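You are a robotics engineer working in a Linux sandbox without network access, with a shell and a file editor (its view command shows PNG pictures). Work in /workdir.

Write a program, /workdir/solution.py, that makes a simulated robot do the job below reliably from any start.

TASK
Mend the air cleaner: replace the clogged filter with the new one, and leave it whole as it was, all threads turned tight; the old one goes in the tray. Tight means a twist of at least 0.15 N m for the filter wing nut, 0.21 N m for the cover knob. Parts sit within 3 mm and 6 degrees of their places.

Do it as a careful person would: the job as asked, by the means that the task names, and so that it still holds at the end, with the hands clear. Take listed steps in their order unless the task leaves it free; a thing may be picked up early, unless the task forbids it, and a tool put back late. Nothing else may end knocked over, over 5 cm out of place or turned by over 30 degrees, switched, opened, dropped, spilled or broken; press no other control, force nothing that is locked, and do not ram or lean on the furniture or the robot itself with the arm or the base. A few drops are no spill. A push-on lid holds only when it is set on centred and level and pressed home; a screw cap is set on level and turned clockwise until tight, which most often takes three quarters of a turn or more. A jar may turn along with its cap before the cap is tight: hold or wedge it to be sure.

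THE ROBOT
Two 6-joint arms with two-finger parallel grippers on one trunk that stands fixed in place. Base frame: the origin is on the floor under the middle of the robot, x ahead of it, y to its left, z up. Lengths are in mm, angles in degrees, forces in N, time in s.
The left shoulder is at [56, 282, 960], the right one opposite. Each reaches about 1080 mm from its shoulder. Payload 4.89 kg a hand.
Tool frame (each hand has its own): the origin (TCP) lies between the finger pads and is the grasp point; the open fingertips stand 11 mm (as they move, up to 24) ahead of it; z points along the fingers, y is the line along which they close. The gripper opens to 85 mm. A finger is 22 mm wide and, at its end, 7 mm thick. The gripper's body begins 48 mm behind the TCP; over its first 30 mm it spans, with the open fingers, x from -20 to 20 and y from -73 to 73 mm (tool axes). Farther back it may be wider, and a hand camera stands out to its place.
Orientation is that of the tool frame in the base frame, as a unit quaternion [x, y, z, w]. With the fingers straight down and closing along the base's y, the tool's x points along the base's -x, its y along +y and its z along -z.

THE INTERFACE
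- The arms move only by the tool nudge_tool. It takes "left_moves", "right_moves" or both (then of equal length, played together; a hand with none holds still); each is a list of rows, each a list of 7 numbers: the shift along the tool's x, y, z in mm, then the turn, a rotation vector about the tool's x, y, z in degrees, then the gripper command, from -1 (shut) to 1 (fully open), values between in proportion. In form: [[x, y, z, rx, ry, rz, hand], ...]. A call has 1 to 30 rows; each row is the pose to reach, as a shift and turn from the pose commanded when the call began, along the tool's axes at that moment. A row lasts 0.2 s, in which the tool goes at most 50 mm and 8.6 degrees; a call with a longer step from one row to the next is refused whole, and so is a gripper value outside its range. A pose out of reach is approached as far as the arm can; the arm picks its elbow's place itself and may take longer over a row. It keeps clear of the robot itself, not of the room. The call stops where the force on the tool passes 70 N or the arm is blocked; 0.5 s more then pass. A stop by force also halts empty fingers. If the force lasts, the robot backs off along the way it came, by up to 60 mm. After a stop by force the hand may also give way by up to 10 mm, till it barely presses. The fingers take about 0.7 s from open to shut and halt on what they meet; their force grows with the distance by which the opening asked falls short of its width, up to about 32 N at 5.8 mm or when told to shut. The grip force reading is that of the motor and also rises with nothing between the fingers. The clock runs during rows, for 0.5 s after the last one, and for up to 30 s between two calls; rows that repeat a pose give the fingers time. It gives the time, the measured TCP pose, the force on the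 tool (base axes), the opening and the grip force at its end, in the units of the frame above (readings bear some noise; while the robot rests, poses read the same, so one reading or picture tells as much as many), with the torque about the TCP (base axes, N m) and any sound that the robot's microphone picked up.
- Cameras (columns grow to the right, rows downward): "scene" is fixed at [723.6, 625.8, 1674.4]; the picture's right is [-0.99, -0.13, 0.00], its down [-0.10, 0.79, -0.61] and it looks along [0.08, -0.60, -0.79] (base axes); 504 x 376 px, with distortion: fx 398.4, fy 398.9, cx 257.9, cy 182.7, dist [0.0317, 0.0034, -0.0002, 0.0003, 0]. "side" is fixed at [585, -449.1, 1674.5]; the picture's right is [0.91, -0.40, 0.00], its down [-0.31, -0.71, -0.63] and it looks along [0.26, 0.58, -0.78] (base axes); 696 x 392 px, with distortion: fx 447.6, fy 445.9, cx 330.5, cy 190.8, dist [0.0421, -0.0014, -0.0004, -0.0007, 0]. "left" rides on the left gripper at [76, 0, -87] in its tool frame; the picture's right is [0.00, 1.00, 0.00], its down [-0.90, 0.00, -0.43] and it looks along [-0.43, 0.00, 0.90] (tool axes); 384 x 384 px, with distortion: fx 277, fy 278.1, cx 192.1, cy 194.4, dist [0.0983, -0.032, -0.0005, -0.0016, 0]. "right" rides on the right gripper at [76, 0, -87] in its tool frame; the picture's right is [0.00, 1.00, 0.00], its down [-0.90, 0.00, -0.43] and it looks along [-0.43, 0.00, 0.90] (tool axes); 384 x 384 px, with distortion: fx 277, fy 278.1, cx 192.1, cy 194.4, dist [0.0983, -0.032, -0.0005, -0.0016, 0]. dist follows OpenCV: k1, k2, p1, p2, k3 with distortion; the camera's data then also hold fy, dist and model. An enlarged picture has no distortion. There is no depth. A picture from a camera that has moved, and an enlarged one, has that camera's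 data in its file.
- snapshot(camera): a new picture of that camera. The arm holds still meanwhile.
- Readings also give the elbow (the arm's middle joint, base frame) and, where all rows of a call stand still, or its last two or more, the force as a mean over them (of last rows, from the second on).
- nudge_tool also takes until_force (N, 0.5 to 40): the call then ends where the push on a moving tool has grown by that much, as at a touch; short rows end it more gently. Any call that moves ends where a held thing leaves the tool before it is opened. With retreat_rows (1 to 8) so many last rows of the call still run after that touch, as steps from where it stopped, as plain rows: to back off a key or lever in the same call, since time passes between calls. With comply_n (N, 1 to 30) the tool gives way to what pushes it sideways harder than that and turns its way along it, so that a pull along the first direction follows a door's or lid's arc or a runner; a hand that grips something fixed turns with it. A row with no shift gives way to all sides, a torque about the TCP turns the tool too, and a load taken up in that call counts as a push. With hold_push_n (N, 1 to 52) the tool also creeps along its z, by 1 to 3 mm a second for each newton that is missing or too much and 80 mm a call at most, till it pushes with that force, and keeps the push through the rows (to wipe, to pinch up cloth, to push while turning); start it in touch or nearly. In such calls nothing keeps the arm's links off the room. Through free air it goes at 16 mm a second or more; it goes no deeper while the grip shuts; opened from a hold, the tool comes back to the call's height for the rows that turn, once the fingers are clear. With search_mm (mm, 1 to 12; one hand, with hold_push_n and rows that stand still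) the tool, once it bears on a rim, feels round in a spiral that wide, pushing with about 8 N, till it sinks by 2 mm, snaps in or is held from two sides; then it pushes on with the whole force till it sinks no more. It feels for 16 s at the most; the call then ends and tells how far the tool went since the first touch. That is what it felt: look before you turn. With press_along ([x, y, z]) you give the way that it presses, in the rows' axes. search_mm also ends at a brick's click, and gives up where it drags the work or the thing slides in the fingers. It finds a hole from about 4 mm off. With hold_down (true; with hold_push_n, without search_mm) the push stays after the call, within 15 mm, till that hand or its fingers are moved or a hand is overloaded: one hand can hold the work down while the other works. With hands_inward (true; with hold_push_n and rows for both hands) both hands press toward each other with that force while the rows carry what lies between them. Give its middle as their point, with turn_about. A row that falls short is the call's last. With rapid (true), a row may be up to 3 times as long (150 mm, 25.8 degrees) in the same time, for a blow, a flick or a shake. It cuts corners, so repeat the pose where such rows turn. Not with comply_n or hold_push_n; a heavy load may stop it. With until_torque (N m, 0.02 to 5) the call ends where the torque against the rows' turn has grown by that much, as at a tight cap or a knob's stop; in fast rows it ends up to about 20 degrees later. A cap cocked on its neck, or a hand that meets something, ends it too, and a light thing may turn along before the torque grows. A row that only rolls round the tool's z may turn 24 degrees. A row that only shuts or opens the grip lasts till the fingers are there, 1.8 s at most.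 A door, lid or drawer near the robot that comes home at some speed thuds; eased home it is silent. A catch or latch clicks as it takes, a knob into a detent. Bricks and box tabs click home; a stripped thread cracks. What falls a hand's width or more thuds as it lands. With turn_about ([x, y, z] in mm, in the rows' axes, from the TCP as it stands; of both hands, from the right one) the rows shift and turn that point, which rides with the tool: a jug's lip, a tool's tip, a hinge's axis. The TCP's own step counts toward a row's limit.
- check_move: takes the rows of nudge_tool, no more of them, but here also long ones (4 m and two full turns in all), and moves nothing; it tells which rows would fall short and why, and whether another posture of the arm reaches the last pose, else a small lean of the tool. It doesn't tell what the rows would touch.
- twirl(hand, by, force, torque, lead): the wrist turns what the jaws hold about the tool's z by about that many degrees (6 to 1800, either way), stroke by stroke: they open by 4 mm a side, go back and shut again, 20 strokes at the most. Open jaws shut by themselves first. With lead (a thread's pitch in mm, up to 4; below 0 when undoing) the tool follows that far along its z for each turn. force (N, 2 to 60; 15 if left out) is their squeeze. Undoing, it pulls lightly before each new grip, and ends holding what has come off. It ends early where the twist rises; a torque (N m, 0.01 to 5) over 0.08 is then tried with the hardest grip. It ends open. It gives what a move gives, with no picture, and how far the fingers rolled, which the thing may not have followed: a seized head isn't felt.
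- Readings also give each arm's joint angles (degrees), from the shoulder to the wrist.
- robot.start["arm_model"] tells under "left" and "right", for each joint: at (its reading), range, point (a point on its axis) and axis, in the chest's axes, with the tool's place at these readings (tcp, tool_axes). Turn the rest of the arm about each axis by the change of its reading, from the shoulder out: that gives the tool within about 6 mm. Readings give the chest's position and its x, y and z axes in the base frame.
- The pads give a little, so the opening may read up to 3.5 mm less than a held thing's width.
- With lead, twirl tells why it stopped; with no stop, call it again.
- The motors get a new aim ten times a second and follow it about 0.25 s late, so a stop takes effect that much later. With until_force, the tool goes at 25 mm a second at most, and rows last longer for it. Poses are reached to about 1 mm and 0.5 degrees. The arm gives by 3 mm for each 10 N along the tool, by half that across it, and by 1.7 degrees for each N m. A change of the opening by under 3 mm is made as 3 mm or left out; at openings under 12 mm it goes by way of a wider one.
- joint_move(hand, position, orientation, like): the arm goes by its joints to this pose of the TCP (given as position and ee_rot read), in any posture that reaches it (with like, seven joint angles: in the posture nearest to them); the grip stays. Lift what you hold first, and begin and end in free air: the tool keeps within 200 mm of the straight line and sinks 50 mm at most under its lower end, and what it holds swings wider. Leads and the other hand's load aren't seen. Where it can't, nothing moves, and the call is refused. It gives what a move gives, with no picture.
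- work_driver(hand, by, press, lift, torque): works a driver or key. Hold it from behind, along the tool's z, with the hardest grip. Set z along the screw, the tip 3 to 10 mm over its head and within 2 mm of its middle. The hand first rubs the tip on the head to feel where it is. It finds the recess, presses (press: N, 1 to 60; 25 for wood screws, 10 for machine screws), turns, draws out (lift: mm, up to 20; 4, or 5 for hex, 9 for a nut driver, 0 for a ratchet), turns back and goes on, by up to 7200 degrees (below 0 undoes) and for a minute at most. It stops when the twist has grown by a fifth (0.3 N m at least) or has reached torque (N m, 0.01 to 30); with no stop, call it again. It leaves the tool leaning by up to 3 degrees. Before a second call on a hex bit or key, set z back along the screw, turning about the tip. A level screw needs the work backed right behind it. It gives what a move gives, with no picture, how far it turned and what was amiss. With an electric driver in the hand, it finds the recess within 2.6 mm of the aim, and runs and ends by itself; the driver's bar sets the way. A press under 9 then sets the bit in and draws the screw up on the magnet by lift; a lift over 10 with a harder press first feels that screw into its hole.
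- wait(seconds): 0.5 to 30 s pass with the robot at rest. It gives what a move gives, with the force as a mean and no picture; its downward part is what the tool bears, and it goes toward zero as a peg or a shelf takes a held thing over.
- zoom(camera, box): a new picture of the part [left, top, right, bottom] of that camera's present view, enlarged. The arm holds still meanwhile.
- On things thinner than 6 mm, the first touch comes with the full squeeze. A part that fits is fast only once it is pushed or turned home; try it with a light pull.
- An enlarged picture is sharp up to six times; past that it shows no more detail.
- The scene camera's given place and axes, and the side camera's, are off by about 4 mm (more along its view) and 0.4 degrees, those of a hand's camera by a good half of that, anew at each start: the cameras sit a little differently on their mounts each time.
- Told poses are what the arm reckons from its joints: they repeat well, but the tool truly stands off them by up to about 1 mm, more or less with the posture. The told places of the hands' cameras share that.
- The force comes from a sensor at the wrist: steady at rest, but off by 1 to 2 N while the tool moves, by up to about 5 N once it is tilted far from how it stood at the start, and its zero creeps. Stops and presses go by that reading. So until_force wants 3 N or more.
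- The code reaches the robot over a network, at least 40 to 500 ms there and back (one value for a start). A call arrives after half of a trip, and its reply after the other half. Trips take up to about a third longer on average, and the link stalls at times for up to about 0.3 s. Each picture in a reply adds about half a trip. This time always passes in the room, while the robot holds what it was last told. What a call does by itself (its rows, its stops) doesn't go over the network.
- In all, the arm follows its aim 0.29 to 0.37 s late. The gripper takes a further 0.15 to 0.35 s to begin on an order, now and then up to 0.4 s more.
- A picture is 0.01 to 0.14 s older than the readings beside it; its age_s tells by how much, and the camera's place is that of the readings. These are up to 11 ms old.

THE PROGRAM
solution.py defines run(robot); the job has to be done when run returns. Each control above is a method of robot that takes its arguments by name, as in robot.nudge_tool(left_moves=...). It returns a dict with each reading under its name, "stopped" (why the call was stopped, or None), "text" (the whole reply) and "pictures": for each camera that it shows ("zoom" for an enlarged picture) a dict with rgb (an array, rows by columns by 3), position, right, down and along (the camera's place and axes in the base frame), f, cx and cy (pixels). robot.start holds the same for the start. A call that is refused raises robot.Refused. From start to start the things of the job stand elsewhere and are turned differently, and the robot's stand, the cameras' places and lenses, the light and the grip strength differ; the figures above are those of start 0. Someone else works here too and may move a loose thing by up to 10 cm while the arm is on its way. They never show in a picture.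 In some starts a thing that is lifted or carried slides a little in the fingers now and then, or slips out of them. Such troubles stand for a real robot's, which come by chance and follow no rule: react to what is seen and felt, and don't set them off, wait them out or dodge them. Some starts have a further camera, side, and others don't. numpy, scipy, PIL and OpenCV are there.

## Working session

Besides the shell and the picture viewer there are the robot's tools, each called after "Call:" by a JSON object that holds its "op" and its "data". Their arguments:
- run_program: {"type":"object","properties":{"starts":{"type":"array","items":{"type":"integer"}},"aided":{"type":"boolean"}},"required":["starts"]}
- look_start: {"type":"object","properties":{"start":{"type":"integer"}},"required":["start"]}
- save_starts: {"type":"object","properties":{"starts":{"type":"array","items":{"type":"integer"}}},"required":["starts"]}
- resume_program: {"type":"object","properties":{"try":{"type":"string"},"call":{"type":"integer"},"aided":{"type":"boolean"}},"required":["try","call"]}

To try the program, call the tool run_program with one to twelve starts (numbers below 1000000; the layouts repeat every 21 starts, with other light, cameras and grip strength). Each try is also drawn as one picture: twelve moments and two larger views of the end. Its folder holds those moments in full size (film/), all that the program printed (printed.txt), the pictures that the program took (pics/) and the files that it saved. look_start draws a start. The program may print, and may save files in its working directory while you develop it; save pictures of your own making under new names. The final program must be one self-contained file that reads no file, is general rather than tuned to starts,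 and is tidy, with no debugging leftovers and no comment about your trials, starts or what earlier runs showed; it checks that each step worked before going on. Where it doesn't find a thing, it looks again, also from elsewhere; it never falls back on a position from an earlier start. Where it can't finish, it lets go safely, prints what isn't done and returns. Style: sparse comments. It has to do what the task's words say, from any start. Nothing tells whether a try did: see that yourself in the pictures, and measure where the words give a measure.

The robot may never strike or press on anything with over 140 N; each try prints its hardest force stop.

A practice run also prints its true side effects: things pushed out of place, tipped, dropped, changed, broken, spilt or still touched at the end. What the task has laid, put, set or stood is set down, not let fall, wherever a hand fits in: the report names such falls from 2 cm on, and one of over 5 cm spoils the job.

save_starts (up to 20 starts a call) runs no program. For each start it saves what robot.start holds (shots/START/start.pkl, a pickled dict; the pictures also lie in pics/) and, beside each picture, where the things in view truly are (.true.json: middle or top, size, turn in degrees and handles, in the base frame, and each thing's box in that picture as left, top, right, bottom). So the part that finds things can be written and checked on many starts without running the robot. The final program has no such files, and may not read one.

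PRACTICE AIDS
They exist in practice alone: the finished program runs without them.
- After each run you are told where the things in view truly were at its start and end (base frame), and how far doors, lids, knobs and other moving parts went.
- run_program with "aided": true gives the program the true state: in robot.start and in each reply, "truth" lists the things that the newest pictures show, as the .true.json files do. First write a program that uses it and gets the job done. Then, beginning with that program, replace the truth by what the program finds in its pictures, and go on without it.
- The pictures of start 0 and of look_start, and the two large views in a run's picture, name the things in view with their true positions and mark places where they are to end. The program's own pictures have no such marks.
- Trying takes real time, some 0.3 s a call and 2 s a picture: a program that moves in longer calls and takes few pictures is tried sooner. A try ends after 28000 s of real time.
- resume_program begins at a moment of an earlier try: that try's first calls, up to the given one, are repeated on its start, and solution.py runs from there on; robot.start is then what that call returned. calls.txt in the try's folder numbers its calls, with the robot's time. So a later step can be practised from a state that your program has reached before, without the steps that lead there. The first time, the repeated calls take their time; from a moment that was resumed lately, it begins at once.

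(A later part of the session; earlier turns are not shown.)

View /workdir/v/a.png

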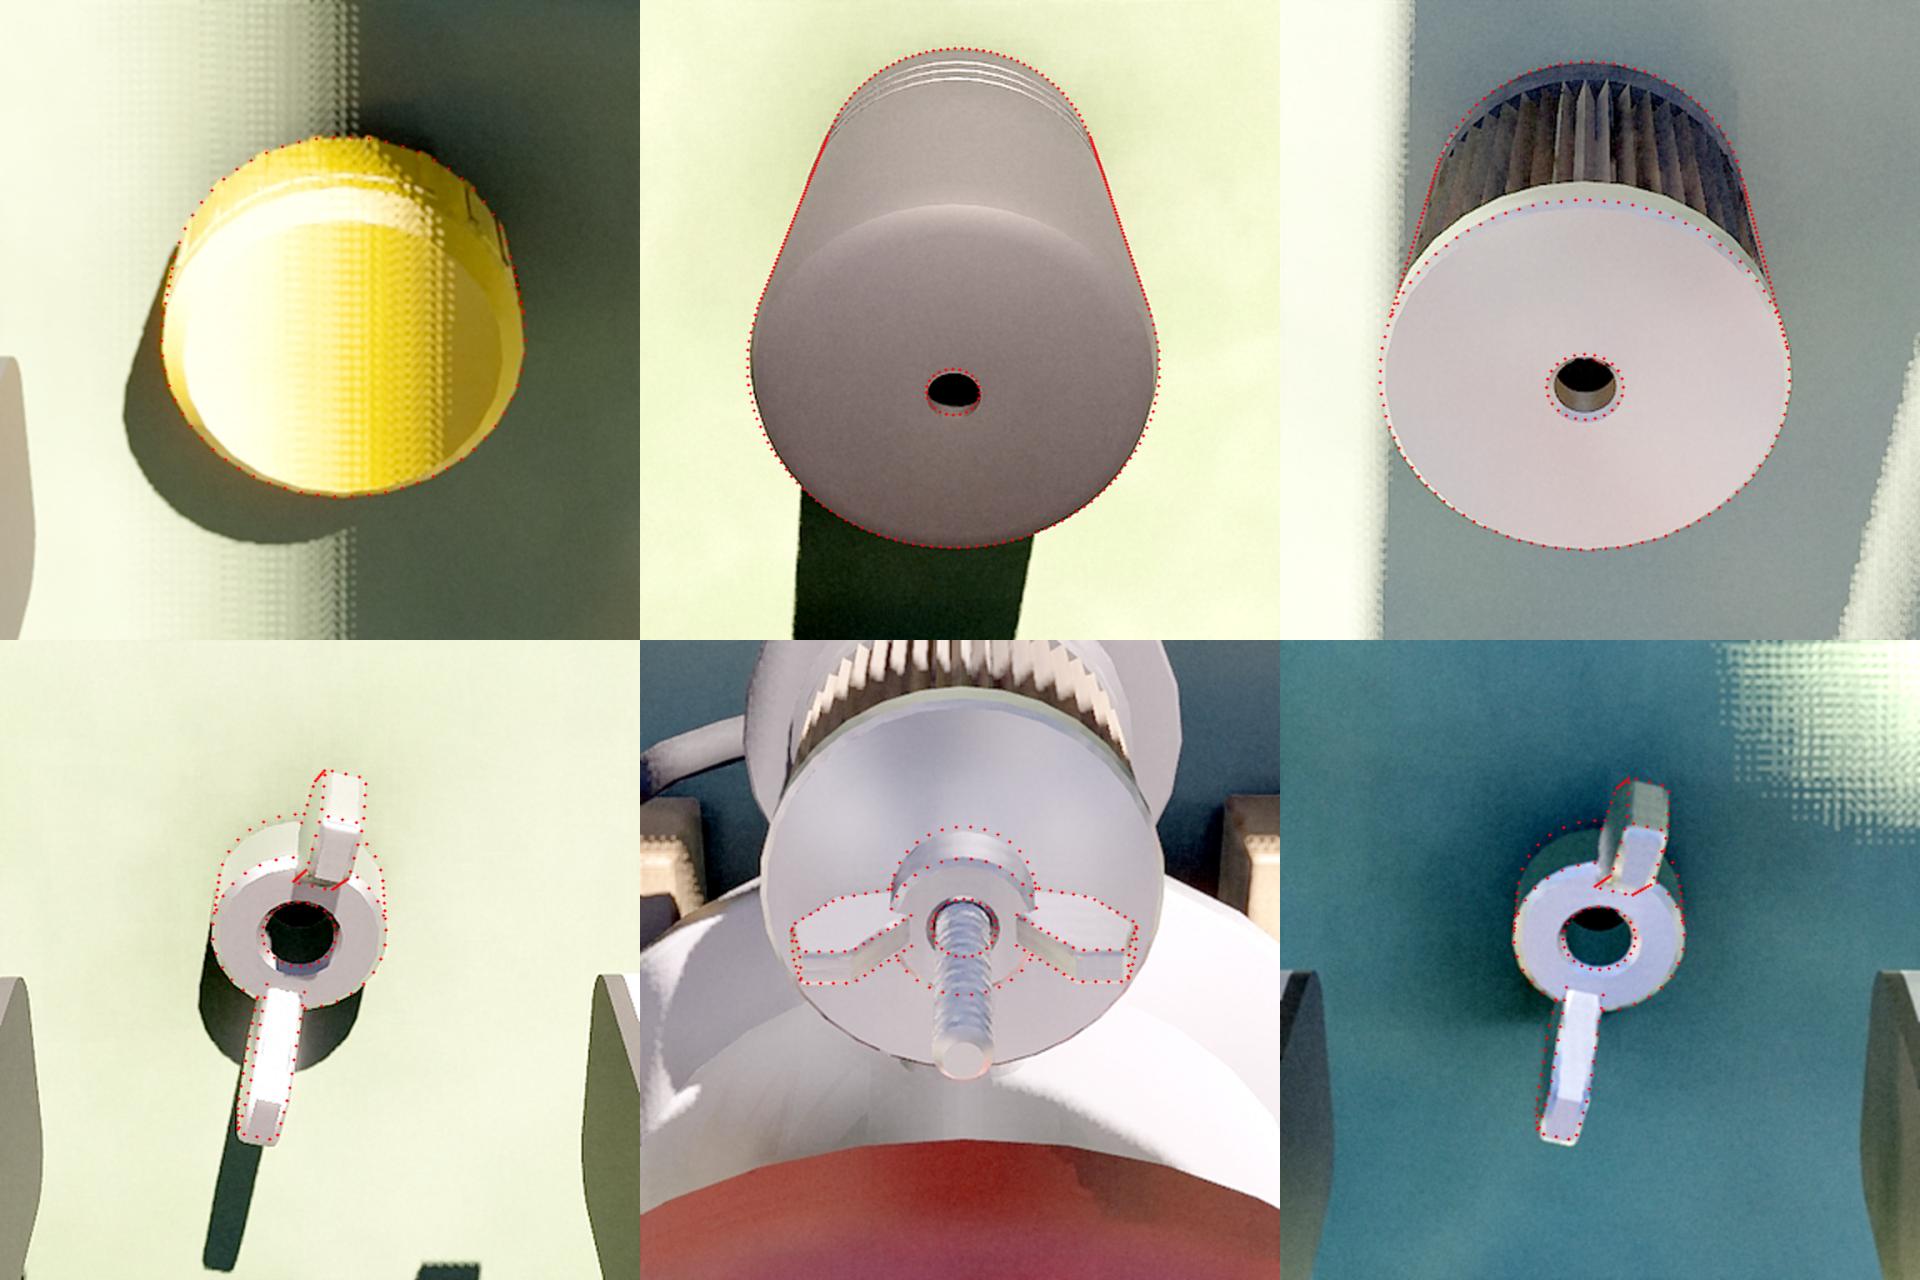

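```bash
cd /workdir && ls && ls src runs | head -80 && cat src/00_head.py src/10_vision.py && cat dev.py lg.py mont.py
```

```text
base.py
dev.py
lg.py
mont.py
pics
runs
shots
solution.py
src
start0
t_motion.py
v
runs:
003_start0
004_start0
005_start0
006_start0
007_start0
008_start0
009_start0
010_start0
011_start0
012_start0
013_start0
014_start10
014_start12
014_start13
014_start14
014_start15
014_start2
014_start3
014_start4
014_start5
014_start6
014_start7
014_start8
015_start21
015_start22
015_start23
015_start26
015_start27
015_start28
015_start29
015_start31
015_start32
015_start37
015_start39
015_start5

src:
00_head.py
10_vision.py
"""Replace an air cleaner's filter: undo knob, cover and wing nut, swap the filter, build it up again."""
import functools
import itertools

import cv2
import numpy as np
from scipy.optimize import least_squares
from scipy.spatial import ConvexHull
from scipy.spatial.transform import Rotation as Rot


def unit(v):
    return v / np.maximum(np.linalg.norm(v, axis=-1, keepdims=True), 1e-9)


def turned(*angles, order='Z'):
    return Rot.from_euler(order, angles if len(order) > 1 else angles[0], degrees=True).as_matrix()


def ring(r, z, n=32):
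    a = np.arange(n) * 2 * np.pi / n
    return np.c_[r * np.cos(a), r * np.sin(a), np.full(n, z)]


def lathe(*profile):
    return np.vstack([ring(r, z) for r, z in profile])


def block(xs, ys, zs):
    return np.array(list(itertools.product(xs, ys, zs)), float)


def wing(sign):
    outline = [(5.5, 1.5), (14.5, 5.5), (19, 12.5), (17.5, 19), (12, 19), (5.5, 9.5)]
    return np.array([(sign * x, y, z) for x, z in outline for y in (-1.9, 1.9)])


def hidden(planes, eye, points):
    """Which points a convex body, given by its face planes, hides from the eye."""
    a = planes[:, :3] @ eye + planes[:, 3]
    b = points @ planes[:, :3].T + planes[:, 3] + 0.15
    t = a / np.where(np.abs(a - b) < 1e-9, 1e-9, a - b)
    enter = np.where(a > b, t, 0).max(1)
    leave = np.where(a < b, t, 1).min(1)
    return np.maximum(enter, 0) < np.minimum(leave, 1)


class Shape:
    """Convex pieces with points along their edges; rims are (radius, height, facing) of holes."""

    def __init__(self, pieces, rims=(), spacing=1.5):
        self.planes, self.corners, rows = [], np.vstack(pieces), []
        for piece in pieces:
            hull = ConvexHull(piece)
            self.planes.append(np.unique(hull.equations.round(5), axis=0))
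            for i, k in itertools.product(range(len(hull.simplices)), range(3)):
                j = hull.neighbors[i, k]
                faces = hull.equations[[i, j], :3]
                if j > i and faces[0] @ faces[1] < 0.9999:
                    a, b = piece[np.delete(hull.simplices[i], k)]
                    n = max(1, round(np.linalg.norm(b - a) / spacing))
                    rows += [[a + (b - a) * (m + 0.5) / n, unit(b - a), *faces] for m in range(n)]
        self.is_rim = np.arange(len(rows) + 24 * len(rims)) >= len(rows)
        for r, z, facing in rims:
            rows += [[p, np.cross([0, 0, 1], p) / r, [0, 0, facing], [0, 0, facing]] for p in ring(r, z, 24)]
        self.points, self.tangents, self.face_a, self.face_b = np.array(rows).transpose(1, 0, 2)
        self.is_crease = (self.face_a * self.face_b).sum(1) < 0.5

    def edges(self, view, R, t):
        """Indices of the edge points that show in the view, and which of them are outline."""
        eye = R.T @ (view.position - t)
        a = ((eye - self.points) * self.face_a).sum(1) > 0
        b = ((eye - self.points) * self.face_b).sum(1) > 0
        i = np.flatnonzero((a ^ b) | (a & (self.is_crease | self.is_rim)))
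        for planes in self.planes:
            i = i[~hidden(planes, eye, self.points[i])]
        return i, (a ^ b)[i]


class View:
    """A hand camera's picture; calibration is its shift (3), turn (3) and focal scale error."""

    def __init__(self, picture, calibration):
        self.picture, self.rgb = picture, picture['rgb']
        self.centre = np.array([picture['cx'], picture['cy']])
        self.dist = np.array(picture.get('dist', (0, 0, 0, 0)))
        self.calibrate(calibration)
        self.screens = []

    def calibrate(self, c):
        told = np.array([self.picture[k] for k in ('right', 'down', 'along')])
        self.position = self.picture['position'] + c[:3] @ told
        self.axes = Rot.from_rotvec(c[3:6], degrees=True).as_matrix() @ told
        self.f = np.array([self.picture['f'], self.picture.get('fy', self.picture['f'])]) * (1 + c[6] / 100)

    def project(self, points):
        q = (points - self.position) @ self.axes.T
        xy = q[..., :2] / np.maximum(q[..., 2:], 1.0)
        r2 = np.minimum((xy ** 2).sum(-1, keepdims=True), 1.2)
        k1, k2, p1, p2 = self.dist[:4]
        p = np.array([p2, p1])
        return self.centre + self.f * (xy * (1 + k1 * r2 + k2 * r2 ** 2 + 2 * (xy @ p)[..., None]) + r2 * p)

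    def scale(self, point):
        return self.f[0] / max((point - self.position) @ self.axes[2], 1.0)

    def shows(self, points, margin=3):
        uv = self.project(points)
        ok = ((uv > margin) & (uv < np.array(self.rgb.shape[1::-1]) - 1 - margin)).all(-1)
        for planes in self.screens:
            ok &= ~hidden(planes, self.position, points)
        return ok

    def tones(self):
        """Log brightness, greenness and warmth."""
        r, g, b = cv2.split(np.log(cv2.GaussianBlur(self.rgb.astype(np.float32), (0, 0), 0.9) + 6))
        return cv2.merge([(r + g + b) / 3, 3 * (g - (r + b) / 2), 1.2 * (r - b)])


def sample(image, uv):
    flat = np.ascontiguousarray(uv, np.float32).reshape(-1, uv.shape[-2], 2)
    out = cv2.remap(image, flat, None, cv2.INTER_LINEAR, borderMode=cv2.BORDER_REPLICATE)
    return out.reshape(*uv.shape[:-1], *image.shape[2:])


def match_edges(view, shape, R, t, reach):
    """For each showing edge point: model point, picture normal, nearest edge pixel, weight, distance."""
    i, outline = shape.edges(view, R, t)
    i = i[view.shows(shape.points[i] @ R.T + t)]
    world = shape.points[i] @ R.T + t
    uv = view.project(world)
    along = unit(view.project(world + shape.tangents[i] @ R.T) - uv)
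    normal = along[:, ::-1] * [1, -1]
    steps = np.arange(-np.ceil(2 * reach) - 2, np.ceil(2 * reach) + 2.1, 0.5)
    line = uv[:, None] + steps[:, None] * normal[:, None]
    profile = np.stack([sample(view.tones, line + k * along[:, None]) for k in (-2, -1, 0, 1, 2)])
    across = np.linalg.norm((profile[:, :, 4:] - profile[:, :, :-4]).mean(0), axis=-1)
    lengthwise = np.linalg.norm((profile[3:] - profile[:2]).mean(0), axis=-1)[:, 2:-2] * 2 / 3
    a, b, c = across[:, :-2], across[:, 1:-1], across[:, 2:]
    offset = steps[3:-3] + 0.25 * (a - c) / np.minimum(a - 2 * b + c, -1e-6)
    strength = np.maximum(b - 1.5 * lengthwise[:, 1:-1], 0) ** 2
    merit = strength / (strength + 0.07 ** 2) * ((b > a) & (b >= c)) * np.exp(-0.5 * (offset / reach) ** 2)
    best = (np.arange(len(i)), (merit * b ** 0.3).argmax(1))
    return shape.points[i], normal, uv + normal * offset[best][:, None], merit[best]


def misfit(view, R, t, matches):
    points, normal, pixels, weight = matches
    return ((view.project(points @ R.T + t) - pixels) * normal).sum(1) * np.sqrt(weight)


def fit(view, shape, place, x, spread, reach=(3, 2, 1.2, 0.8, 0.5, 0.35, 0.35)):
    """Refine the numbers x of the pose place(x), whose doubt is spread; gives them and the fit's quality."""
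    x = first = np.array(x, float)
    spread = np.array(spread, float)
    for mm in reach:
        R, t = place(x)
        scale = view.scale(t)
        if view.shows(shape.points[::7] @ R.T + t).mean() < 0.25:
            return x, 0.0
        matches = match_edges(view, shape, R, t, max(1.0, mm * scale))
        miss = misfit(view, R, t, matches)
        J = np.stack([misfit(view, *place(x + 0.01 * e), matches) - miss for e in np.eye(len(x))], 1) / 0.01
        trust = 1 / (scale * max(mm, 0.5)) ** 2
        x = x - np.linalg.solve(J.T @ J * trust + np.diag(spread ** -2.0), J.T @ miss * trust + (x - first) / spread ** 2)
    return x, float(matches[3].mean())
import glob
for f in sorted(glob.glob('/workdir/src/[0-3]*.py')): exec(open(f).read())
from lg import *
np.set_printoptions(suppress=True, precision=2, linewidth=170)
Z7=np.zeros(7)
def draw(v, shape, R, t, k=2, gain=True, txt=''):
    im=np.ascontiguousarray(v.rgb[...,::-1])
    if gain:
        g=np.log(im.astype(np.float32)+6); lo,hi=np.percentile(g,[0.5,99.5]); im=np.clip((g-lo)/(hi-lo)*255,0,255).astype(np.uint8)
    im=cv2.resize(im,None,fx=k,fy=k,interpolation=cv2.INTER_CUBIC)
    if R is not None:
        i,o=shape.edges(v,R,t); W=shape.points[i]@R.T+t; sh=v.shows(W)
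        for p,s in zip(v.project(W),sh): cv2.circle(im,(int(((p[0]+.5)*k-.5)*16),int(((p[1]+.5)*k-.5)*16)),int(10*k),(0,0,255) if s else (255,128,0),-1,cv2.LINE_AA,4)
    cv2.putText(im,txt,(4,14*k),0,0.5*k,(0,255,255),k)
    return im
import pickle,glob,cv2,numpy as np
from mont import mont
def logs(pat):
    out=[]
    for f in sorted(glob.glob(f'/workdir/runs/{pat}/log.pkl')):
        for e in pickle.load(open(f,'rb')):
            e['run']=f.split('/')[-2]; out.append(e)
    return out
def bgr(e,txt=''):
    im=np.ascontiguousarray(e['pic']['rgb'][...,::-1]).copy()
    cv2.putText(im,e['run'][4:]+' '+txt,(2,16),0,0.6,(0,255,255),1); return im
def tr(e,name):
    return next((t for t in (e['truth'] or []) if t['name']==name),None)
import sys,cv2,numpy as np
def mont(files,out,cols,size=None,label=True):
    ims=[cv2.imread(f) if isinstance(f,str) else f for f in files]
    if size is None: size=(ims[0].shape[1],ims[0].shape[0])
    r=[]
    for f,i in zip(files,ims):
        s=min(size[0]/i.shape[1],size[1]/i.shape[0])
        i=cv2.resize(i,(int(i.shape[1]*s),int(i.shape[0]*s)),interpolation=cv2.INTER_AREA if s<1 else cv2.INTER_CUBIC)
        c=np.zeros((size[1],size[0],3),np.uint8); c[:i.shape[0],:i.shape[1]]=i
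        if label and isinstance(f,str): cv2.putText(c,f[-28:].replace('pics/',''),(2,12),0,0.4,(0,255,255),1)
        r.append(c)
    while len(r)%cols: r.append(np.zeros_like(r[0]))
    cv2.imwrite(out,np.vstack([np.hstack(r[i:i+cols]) for i in range(0,len(r),cols)]))
if __name__=='__main__':
    out=sys.argv[1];cols=int(sys.argv[2]);w=int(sys.argv[3]);h=int(sys.argv[4])
    mont(sys.argv[5:],out,cols,(w,h))
```

```bash
cd /workdir && cat t_motion.py && cat solution.py | head -330
```

```text
import numpy as np, cv2, pickle
from scipy.spatial.transform import Rotation as Rot
np.set_printoptions(suppress=True, precision=1)

def frame(yaw, lean=0.0):
    return (Rot.from_euler('ZY', [yaw, 180 - lean], degrees=True)).as_matrix()

class Arm:
    def __init__(s, robot, side):
        s.r, s.side, s.last = robot, side, robot.start
        s.p, s.R = s.at.copy(), s.axes
        s.yaw, s.lean, s.w = 0.0, 0.0, 85.0
    at = property(lambda s: np.array(s.last[s.side + '_position'], float))
    axes = property(lambda s: Rot.from_quat(s.last[s.side + '_ee_rot']).as_matrix())
    width = property(lambda s: s.last[s.side + '_gripper_width'])
    def sync(s):
        s.p, s.R = s.at, s.axes
        s.yaw = np.degrees(np.arctan2(-s.R[0, 1], s.R[1, 1]))
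        s.lean = np.degrees(np.arctan2(s.R[2, 0] * -1, -s.R[2, 2]))
    def play(s, poses, **kw):
        rows, prev = [], np.zeros(3)
        for q in poses:
            rv = Rot.from_matrix(s.R.T @ frame(q[3], q[4])).as_rotvec(degrees=True)
            alt = rv * (1 - 360 / max(np.linalg.norm(rv), 1e-9))
            prev = alt if np.linalg.norm(alt - prev) < np.linalg.norm(rv - prev) and np.linalg.norm(rv) > 1 else rv
            rows.append([*map(float, s.R.T @ (np.array(q[:3]) - s.p)), *map(float, prev), float(q[5] / 42.5 - 1)])
        s.last = s.r.nudge_tool(**{s.side + '_moves': rows}, **kw)
        s.p, s.R, s.yaw, s.lean, s.w = np.array(q[:3], float), frame(q[3], q[4]), q[3], q[4], q[5]
        st = s.last['stopped']
        if st:
            s.sync()
            if 'changed by' not in st and 'torque grew' not in st: print('STOP', s.last['time'], s.p, st[:120], s.width)
        return st
    def go(s, p=None, yaw=None, lean=0, w=None, step=40, **kw):
        b = np.array([*(s.p if p is None else p), s.yaw if yaw is None else yaw, lean, s.w if w is None else w], float)
        s.sync()
        a = np.array([*s.p, s.yaw, s.lean, b[5]])
        d = b - a
        n = int(max(1, np.ceil(np.linalg.norm(d[:3]) / step), np.ceil(np.hypot(d[3], d[4]) / 8)))
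        pts = [a + d * k / n for k in range(1, n + 1)]
        for i in range(0, n, 30):
            st = s.play(pts[i:i + 30], **kw)
            if st: return st
        if np.linalg.norm(s.at - s.p) > 4: print('SHORT', s.p, s.at)
    def unscrew(s, xy, z, y0, y1, wo):
        s.go([*xy, z], y0, w=wo); s.go([*xy, z], y0)
        n = int(np.ceil((y1 - y0) / 23)); rise = (y1 - y0) / 360
        for k in range(24):
            P = []
            if k:
                P = [[*xy, z, y1, 0, 0], [*xy, z, y1, 0, wo]] + [[*xy, z, y1 + (y0 - y1) * i / n, 0, wo] for i in range(1, n + 1)]
            P += [[*xy, z, y0, 0, 0]] + [[*xy, z + rise * i / n, y0 + (y1 - y0) * i / n, 0, 0] for i in range(1, n + 1)]
            z += rise
            P += [[*xy, z + 3, y1, 0, 0]] * 2
            st = s.play(P)
            print(round(s.at[2] - z, 1), end=' ')
            if s.at[2] - z > 2: print('free after', k + 1, 'w', s.width, s.last['time']); return True
    def cam(s):
        R = s.axes
        return dict(position=s.at + R @ [76, 0, -87], right=R @ [0, 1, 0], down=R @ [-.903, 0, -.43], along=R @ [-.43, 0, .903], **{k: s.r.start['pictures'][s.side][k] for k in ('f', 'cx', 'cy', 'fy', 'dist')})
    def zoom(s, P, radius, tag):
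        c = s.cam()
        uv = project(c, P)
        half = min(191, max(32, radius * c['f'] / np.linalg.norm(np.array(P) - c['position'])))
        u, v = np.clip(uv, half, 384 - half)
        r = s.r.zoom(camera=s.side, box=[int(u - half), int(v - half), int(u + half), int(v + half)])
        return keep(s, r, 'zoom', tag)
    def snap(s, tag):
        return keep(s, s.r.snapshot(camera=s.side), s.side, tag)
LOG = []
TR = {}
def keep(arm, r, cam, tag):
    for t in r.get('truth', []): TR[t['name']] = t
    LOG.append(dict(tag=tag, pic=r['pictures'][cam], truth=r.get('truth'), at=arm.at, axes=arm.axes, side=arm.side, width=arm.width))
    return r
def project(c, P):
    q = np.array(P, float) - c['position']
    x, y = q @ c['right'] / (q @ c['along']), q @ c['down'] / (q @ c['along'])
    k = c.get('dist', [0] * 5)
    r2 = x * x + y * y
    g = 1 + k[0] * r2 + k[1] * r2 * r2
    return np.stack([c['cx'] + c['f'] * x * g, c['cy'] + c.get('fy', c['f']) * y * g], -1)
def T(r, name):
    return next((t for t in r.get('truth', []) if t['name'] == name), None)
import numpy as np, cv2, pickle
from scipy.spatial.transform import Rotation as Rot
np.set_printoptions(suppress=True, precision=1)

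def frame(yaw, lean=0.0):
    return (Rot.from_euler('ZY', [yaw, 180 - lean], degrees=True)).as_matrix()

class Arm:
    def __init__(s, robot, side):
        s.r, s.side, s.last = robot, side, robot.start
        s.p, s.R = s.at.copy(), s.axes
        s.yaw, s.lean, s.w = 0.0, 0.0, 85.0
    at = property(lambda s: np.array(s.last[s.side + '_position'], float))
    axes = property(lambda s: Rot.from_quat(s.last[s.side + '_ee_rot']).as_matrix())
    width = property(lambda s: s.last[s.side + '_gripper_width'])
    def sync(s):
        s.p, s.R = s.at, s.axes
        s.yaw = np.degrees(np.arctan2(-s.R[0, 1], s.R[1, 1]))
        s.lean = np.degrees(np.arctan2(s.R[2, 0] * -1, -s.R[2, 2]))
    def play(s, poses, **kw):
        rows, prev = [], np.zeros(3)
        for q in poses:
            rv = Rot.from_matrix(s.R.T @ frame(q[3], q[4])).as_rotvec(degrees=True)
            alt = rv * (1 - 360 / max(np.linalg.norm(rv), 1e-9))
            prev = alt if np.linalg.norm(alt - prev) < np.linalg.norm(rv - prev) and np.linalg.norm(rv) > 1 else rv
            rows.append([*map(float, s.R.T @ (np.array(q[:3]) - s.p)), *map(float, prev), float(q[5] / 42.5 - 1)])
        s.last = s.r.nudge_tool(**{s.side + '_moves': rows}, **kw)
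        s.p, s.R, s.yaw, s.lean, s.w = np.array(q[:3], float), frame(q[3], q[4]), q[3], q[4], q[5]
        st = s.last['stopped']
        if st:
            s.sync()
            if 'changed by' not in st and 'torque grew' not in st: print('STOP', s.last['time'], s.p, st[:120], s.width)
        return st
    def go(s, p=None, yaw=None, lean=0, w=None, step=40, **kw):
        b = np.array([*(s.p if p is None else p), s.yaw if yaw is None else yaw, lean, s.w if w is None else w], float)
        s.sync()
        a = np.array([*s.p, s.yaw, s.lean, b[5]])
        d = b - a
        n = int(max(1, np.ceil(np.linalg.norm(d[:3]) / step), np.ceil(np.hypot(d[3], d[4]) / 8)))
        pts = [a + d * k / n for k in range(1, n + 1)]
        for i in range(0, n, 30):
            st = s.play(pts[i:i + 30], **kw)
            if st: return st
        if np.linalg.norm(s.at - s.p) > 4: print('SHORT', s.p, s.at)
    def unscrew(s, xy, z, y0, y1, wo):
        s.go([*xy, z], y0, w=wo); s.go([*xy, z], y0)
        n = int(np.ceil((y1 - y0) / 23)); rise = (y1 - y0) / 360
        for k in range(24):
            P = []
            if k:
                P = [[*xy, z, y1, 0, 0], [*xy, z, y1, 0, wo]] + [[*xy, z, y1 + (y0 - y1) * i / n, 0, wo] for i in range(1, n + 1)]
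            P += [[*xy, z, y0, 0, 0]] + [[*xy, z + rise * i / n, y0 + (y1 - y0) * i / n, 0, 0] for i in range(1, n + 1)]
            z += rise
            P += [[*xy, z + 3, y1, 0, 0]] * 2
            st = s.play(P)
            print(round(s.at[2] - z, 1), end=' ')
            if s.at[2] - z > 2: print('free after', k + 1, 'w', s.width, s.last['time']); return True
    def cam(s):
        R = s.axes
        return dict(position=s.at + R @ [76, 0, -87], right=R @ [0, 1, 0], down=R @ [-.903, 0, -.43], along=R @ [-.43, 0, .903], **{k: s.r.start['pictures'][s.side][k] for k in ('f', 'cx', 'cy', 'fy', 'dist')})
    def zoom(s, P, radius, tag):
        c = s.cam()
        uv = project(c, P)
        half = min(191, max(32, radius * c['f'] / np.linalg.norm(np.array(P) - c['position'])))
        u, v = np.clip(uv, half, 384 - half)
        r = s.r.zoom(camera=s.side, box=[int(u - half), int(v - half), int(u + half), int(v + half)])
        return keep(s, r, 'zoom', tag)
    def snap(s, tag):
        return keep(s, s.r.snapshot(camera=s.side), s.side, tag)
LOG = []
TR = {}
def keep(arm, r, cam, tag):
    for t in r.get('truth', []): TR[t['name']] = t
    LOG.append(dict(tag=tag, pic=r['pictures'][cam], truth=r.get('truth'), at=arm.at, axes=arm.axes, side=arm.side, width=arm.width))
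    return r
def project(c, P):
    q = np.array(P, float) - c['position']
    x, y = q @ c['right'] / (q @ c['along']), q @ c['down'] / (q @ c['along'])
    k = c.get('dist', [0] * 5)
    r2 = x * x + y * y
    g = 1 + k[0] * r2 + k[1] * r2 * r2
    return np.stack([c['cx'] + c['f'] * x * g, c['cy'] + c.get('fy', c['f']) * y * g], -1)
def T(r, name):
    return next((t for t in r.get('truth', []) if t['name'] == name), None)
def run(robot):
    try: work(robot)
    finally: pickle.dump(LOG, open('log.pkl', 'wb'))
N = dict(knob='cover knob', cover='air cleaner cover', nut='filter wing nut', old='clogged filter')
H = dict(knob=18, cover=82, nut=19, old=50); GZ = dict(knob=25.5, cover=78, nut=25.5, old=52); OP = dict(knob=50, cover=80, nut=45, old=72)
class Lost(Exception): pass
def hand(A, n, tag):
    r = A.zoom(A.at + [0, 0, H[n] * .75 - GZ[n]], dict(knob=30, nut=30, cover=52, old=45)[n], tag + ' ' + n)
    t = T(r, N[n])
    if A.width < 10 or not t:
        A.r.wait(seconds=2); A.snap('lost ' + n); print('LOST', n, A.last['time'], A.at, A.width, [T(A.r.snapshot(camera=c), N[n]) for c in ('scene', 'side')]); raise Lost
    rel = np.array(t['centre']) - A.at + [0, 0, GZ[n] - H[n] / 2]
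    if np.abs(rel).max() > 2.6 or t['tilt'] > 1: print('SLID', n, tag, rel, 'tilt', t['tilt'], 'w', A.width, A.last['time'])
def carry(A, n, S, yaw):
    A.go([S[0], S[1], A.p[2]], yaw); A.go([*S, 740 + GZ[n] + 25]); hand(A, n, 'hand')
    A.go([*S, 740 + GZ[n] - 5], until_force=4); A.go(w=OP[n]); A.go([*S, 740 + H[n] + 35]); A.zoom([*S, 740 + H[n] * .7], 24 + H[n] / 3, 'hover ' + n)
def work(robot):
    for t in robot.start['truth']: TR[t['name']] = t
    K = np.array(TR['cover knob']['centre']) + [0, 0, 9]; xy = K[:2]
    A, B = Arm(robot, 'left'), Arm(robot, 'right')
    A.go([640, 170, 1150]); A.snap('survey'); B.go([640, -170, 1150]); B.snap('survey')
    if K[1] < 0: A, B = B, A
    sg = 1 if A.side == 'left' else -1
    B.go([450, -420 * sg, 1150])
    S = dict(knob=[690, K[1] + 150], nut=[690, K[1] + 260], cover=[800, K[1] + 260], old=[700, K[1] + 40])
    A.go(K + [-70, 0, 110], 0); A.zoom(K, 40, 'knob far')
    for yaw in (120, 0, -120):
        A.go(K + [0, 0, 45], yaw); A.zoom(K, 26, 'knob')
    try:
        A.go(K + [0, 0, 45], -135, w=44)
        A.unscrew(xy, 960, -135, 135, 44); A.go([*xy, 1000]); hand(A, 'knob', 'lift'); A.go([*xy, 1000], 0)
        A.zoom([*xy, 934], 40, 'stud cover'); carry(A, 'knob', S['knob'], 0)
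        A.go([*S['knob'], 1000], w=80); A.go([*xy, 1000]); A.go([*xy, 930]); A.go(w=0); A.go([*xy, 1035], step=15); hand(A, 'cover', 'lift'); carry(A, 'cover', S['cover'], 0)
        A.go([*S['cover'], 1000]); A.go([*xy, 985], 0, w=60); A.zoom([*xy, 920], 35, 'stud nut'); A.go([*xy, 985], -90, w=48); A.zoom([*xy, 920], 35, 'stud nut')
        A.unscrew(xy, 934, -90, 90, 48); A.go([*xy, 985], step=10); hand(A, 'nut', 'lift'); carry(A, 'nut', S['nut'], (K[1] * 7 + robot.start['left_position'][0]) % 120 - 60)
        A.go([*S['nut'], 1000], w=72); A.go([*xy, 1000], 0); A.go([*xy, 910]); A.go(w=0); A.go([*xy, 1015], step=15); hand(A, 'old', 'lift'); carry(A, 'old', S['old'], 0)
        A.go([*S['old'], 1000], w=85); A.go([700, K[1] + 180, 1000]); A.snap('parts'); A.go([740, K[1] + 200, 900]); A.snap('parts')
        for rep in range(2):
          for n in ('knob', 'nut', 'cover'):
            for tries in range(4):
                t = TR[N[n]]; F = np.array(t['centre']); yaw = (t['yaw'] + 90) % 180 - 90 if n == 'nut' else 0
                if t['tilt'] > 10 or np.linalg.norm(F[:2] - xy) < 110: print('awkward', t); raise Lost
                A.go([F[0], F[1], 900], yaw, w=OP[n]); A.snap('above ' + n); A.go([F[0], F[1], 740 + H[n] + 35]); A.zoom([F[0], F[1], 740 + H[n] * .7], 24 + H[n] / 3, 'hover ' + n)
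                A.go([F[0], F[1], 740 + GZ[n]], until_force=4); A.snap('around ' + n)
                if np.linalg.norm(np.array(TR[N[n]]['centre']) - F) < 3: A.go(w=0)
                if A.w == 0 and A.width > 10: break
                A.go([F[0], F[1], 930], w=OP[n]); A.snap('miss ' + n); print('MOVED', n, F, TR[N[n]]['centre'], A.last['time'])
            A.go([F[0], F[1], 1000]); A.go([760, K[1], 1040], 0); hand(A, n, 'high'); carry(A, n, S[n], 20 * rep); A.go([*S[n], 900])
    except Lost: pass
```

```bash
cd /workdir && python3 mont.py v/a.png 2 700 420 start0/pics/000_scene.png start0/pics/000_side.png start0/pics/000_left.png start0/pics/000_right.png; python3 - <<'E'
import pickle,numpy as np
for s in range(21):
    d=pickle.load(open(f'/workdir/shots/{s}/start.pkl','rb'))
    import json,glob
    T={}
    for f in glob.glob(f'/workdir/shots/{s}/**/*.true.json',recursive=True):
        j=json.load(open(f))
        for t in (j if isinstance(j,list) else j.get('things',[])): T[t['name']]=t
    if s==0: print(d.keys()); print({k:(list(v.keys())) for k,v in d['pictures'].items()}); print(T)
    g=lambda n: (T[n].get('centre') or T[n].get('top')) if n in T else None
    print(s,list(d['pictures']), g('cover knob'), g('new filter'), g('scrap pan'), T.get('scrap pan',{}).get('yaw'), d['left_position'], d['right_position'], d['chest position'])
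E
```

```text
dict_keys(['stopped', 'text', 'time', 'left_position', 'left_ee_rot', 'left_force', 'left_moment', 'left_gripper_width', 'left_grasp_force', 'left_joint angles', 'left_elbow', 'right_position', 'right_ee_rot', 'right_force', 'right_moment', 'right_gripper_width', 'right_grasp_force', 'right_joint angles', 'right_elbow', 'chest position', 'chest axes', 'pictures', 'arm_model'])
{'scene': ['position', 'right', 'down', 'along', 'f', 'cx', 'cy', 'fy', 'dist', 'model', 'age_s', 'rgb'], 'right': ['position', 'right', 'down', 'along', 'f', 'cx', 'cy', 'fy', 'dist', 'model', 'age_s', 'rgb'], 'left': ['position', 'right', 'down', 'along', 'f', 'cx', 'cy', 'fy', 'dist', 'model', 'age_s', 'rgb'], 'side': ['position', 'right', 'down', 'along', 'f', 'cx', 'cy', 'fy', 'dist', 'model', 'age_s', 'rgb']}
{'new filter': {'name': 'new filter', 'centre': [664.0, 53.0, 765.0], 'size': [48.0, 48.0, 50.0], 'yaw': -56.0, 'tilt': 0, 'foot_top_z': [740.0, 790.0], 'box': [72, 179, 103, 209]}, 'air cleaner cover': {'name': 'air cleaner cover', 'centre': [820.0, 150.0, 893.0], 'size': [58.0, 58.0, 82.0], 'yaw': -90.0, 'tilt': 0, 'foot_top_z': [852.0, 934.0], 'box': [109, 268, 147, 323]}, 'cover knob': {'name': 'cover knob', 'centre': [820.0, 150.0, 943.0], 'size': [32.0, 32.0, 18.0], 'yaw': -90.0, 'tilt': 0, 'foot_top_z': [934.0, 952.0], 'box': [113, 309, 133, 327]}, 'scrap pan': {'name': 'scrap pan', 'top': [799.0, -69.0, 744.0], 'size': [114.0, 114.0], 'yaw': 74.0}}
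0 ['scene', 'right', 'left', 'side'] [820.0, 150.0, 943.0] [664.0, 53.0, 765.0] [799.0, -69.0, 744.0] 74.0 [489.1, 273.7, 1215.2] [532.8, -174.2, 1191.9] [-0.1, 0.0, 960.1]
1 ['scene', 'right', 'left', 'side'] [820.0, 150.0, 943.0] [818.0, 73.0, 765.0] [860.0, -160.0, 744.0] -90.0 [612.9, 286.5, 1145.1] [459.7, -116.2, 1188.9] [-0.1, -0.1, 959.9]
2 ['scene', 'right', 'left', 'side'] [820.0, -150.0, 943.0] [847.0, -95.0, 765.0] [802.0, -274.0, 744.0] 116.0 [466.6, 85.8, 1159.6] [518.2, -355.0, 1138.6] [0.2, -0.0, 959.9]
3 ['scene', 'right', 'left', 'side'] [820.0, 250.0, 943.0] [764.0, 85.0, 765.0] [860.0, -60.0, 744.0] -90.0 [449.8, 334.3, 1232.9] [384.4, -51.6, 1236.0] [0.1, -0.2, 959.9]
4 ['scene', 'right', 'left', 'side'] [820.0, 250.0, 943.0] [759.0, 114.0, 765.0] [822.0, -27.0, 744.0] 41.0 [436.7, 351.4, 1180.8] [463.7, -98.9, 1209.1] [0.0, -0.0, 960.1]
5 ['scene', 'right', 'left', 'side'] [820.0, 200.0, 943.0] [800.0, 95.0, 765.0] [860.0, -110.0, 744.0] -90.0 [490.8, 271.2, 1205.7] [463.4, -100.6, 1208.6] [0.1, 0.1, 960.0]
6 ['scene', 'right', 'left', 'side'] [820.0, 100.0, 943.0] [753.0, -22.0, 765.0] [860.0, -210.0, 744.0] -90.0 [507.8, 237.9, 1207.7] [500.6, -252.8, 1235.5] [0.1, 0.2, 960.0]
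7 ['scene', 'right', 'left', 'side'] [820.0, 150.0, 943.0] [838.0, -19.0, 765.0] [860.0, -160.0, 744.0] -90.0 [497.3, 258.0, 1171.1] [459.0, -116.4, 1220.6] [0.0, 0.0, 960.1]
8 ['scene', 'right', 'left', 'side'] [820.0, 200.0, 943.0] [737.0, 94.0, 765.0] [788.0, -35.0, 744.0] 161.0 [496.0, 260.9, 1160.2] [455.7, -131.1, 1212.7] [0.1, 0.1, 960.0]
9 ['scene', 'right', 'left', 'side'] [820.0, 100.0, 943.0] [790.0, 21.0, 765.0] [860.0, -210.0, 744.0] -90.0 [552.1, 244.5, 1140.3] [523.6, -200.4, 1160.9] [0.1, 0.2, 960.0]
10 ['scene', 'right', 'left', 'side'] [820.0, 150.0, 943.0] [667.0, -76.0, 765.0] [864.0, -64.0, 744.0] 1.0 [545.7, 292.3, 1211.4] [446.0, -161.7, 1206.8] [-0.1, 0.0, 960.1]
11 ['scene', 'right', 'left', 'side'] [820.0, 50.0, 943.0] [802.0, 2.0, 765.0] [676.0, -172.0, 744.0] -176.0 [504.8, 245.4, 1157.4] [500.7, -251.9, 1203.6] [-0.1, -0.1, 959.9]
12 ['scene', 'right', 'left', 'side'] [820.0, 200.0, 943.0] [750.0, 206.0, 765.0] [744.0, -37.0, 744.0] -112.0 [630.4, 362.3, 1127.7] [467.8, -77.8, 1194.5] [-0.0, 0.1, 960.0]
13 ['scene', 'right', 'left', 'side'] [820.0, 150.0, 943.0] [743.0, 32.0, 765.0] [766.0, -136.0, 744.0] -110.0 [557.9, 263.1, 1175.4] [514.5, -222.6, 1163.3] [0.0, -0.0, 959.8]
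14 ['scene', 'right', 'left', 'side'] [820.0, 150.0, 943.0] [751.0, 36.0, 765.0] [825.0, -94.0, 744.0] -13.0 [565.6, 305.3, 1166.5] [529.1, -187.0, 1163.7] [-0.1, 0.1, 960.0]
15 ['scene', 'right', 'left', 'side'] [820.0, 150.0, 943.0] [727.0, 99.0, 765.0] [860.0, -160.0, 744.0] -90.0 [619.7, 266.0, 1127.2] [538.1, -157.1, 1150.3] [-0.1, -0.0, 960.0]
16 ['scene', 'right', 'left', 'side'] [820.0, 150.0, 943.0] [792.0, -49.0, 765.0] [860.0, -160.0, 744.0] -90.0 [490.4, 270.8, 1161.1] [541.4, -142.8, 1126.8] [-0.0, 0.2, 959.8]
17 ['scene', 'right', 'left', 'side'] [820.0, 150.0, 943.0] [784.0, -10.0, 765.0] [860.0, -160.0, 744.0] -90.0 [488.5, 275.4, 1171.3] [443.6, -168.7, 1226.8] [-0.2, 0.1, 960.0]
18 ['scene', 'right', 'left', 'side'] [820.0, 250.0, 943.0] [815.0, 87.0, 765.0] [860.0, -60.0, 744.0] -90.0 [493.9, 265.0, 1218.3] [470.9, -56.7, 1130.1] [0.0, 0.1, 960.0]
19 ['scene', 'right', 'left', 'side'] [820.0, 200.0, 943.0] [783.0, 154.0, 765.0] [865.0, 3.0, 744.0] -4.0 [482.4, 285.3, 1190.1] [383.2, -61.9, 1212.8] [-0.1, 0.1, 960.0]
20 ['scene', 'right', 'left', 'side'] [820.0, 100.0, 943.0] [821.0, -50.0, 765.0] [860.0, -210.0, 744.0] -90.0 [435.9, 186.8, 1229.8] [531.3, -178.7, 1179.8] [0.0, -0.0, 959.9]
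```

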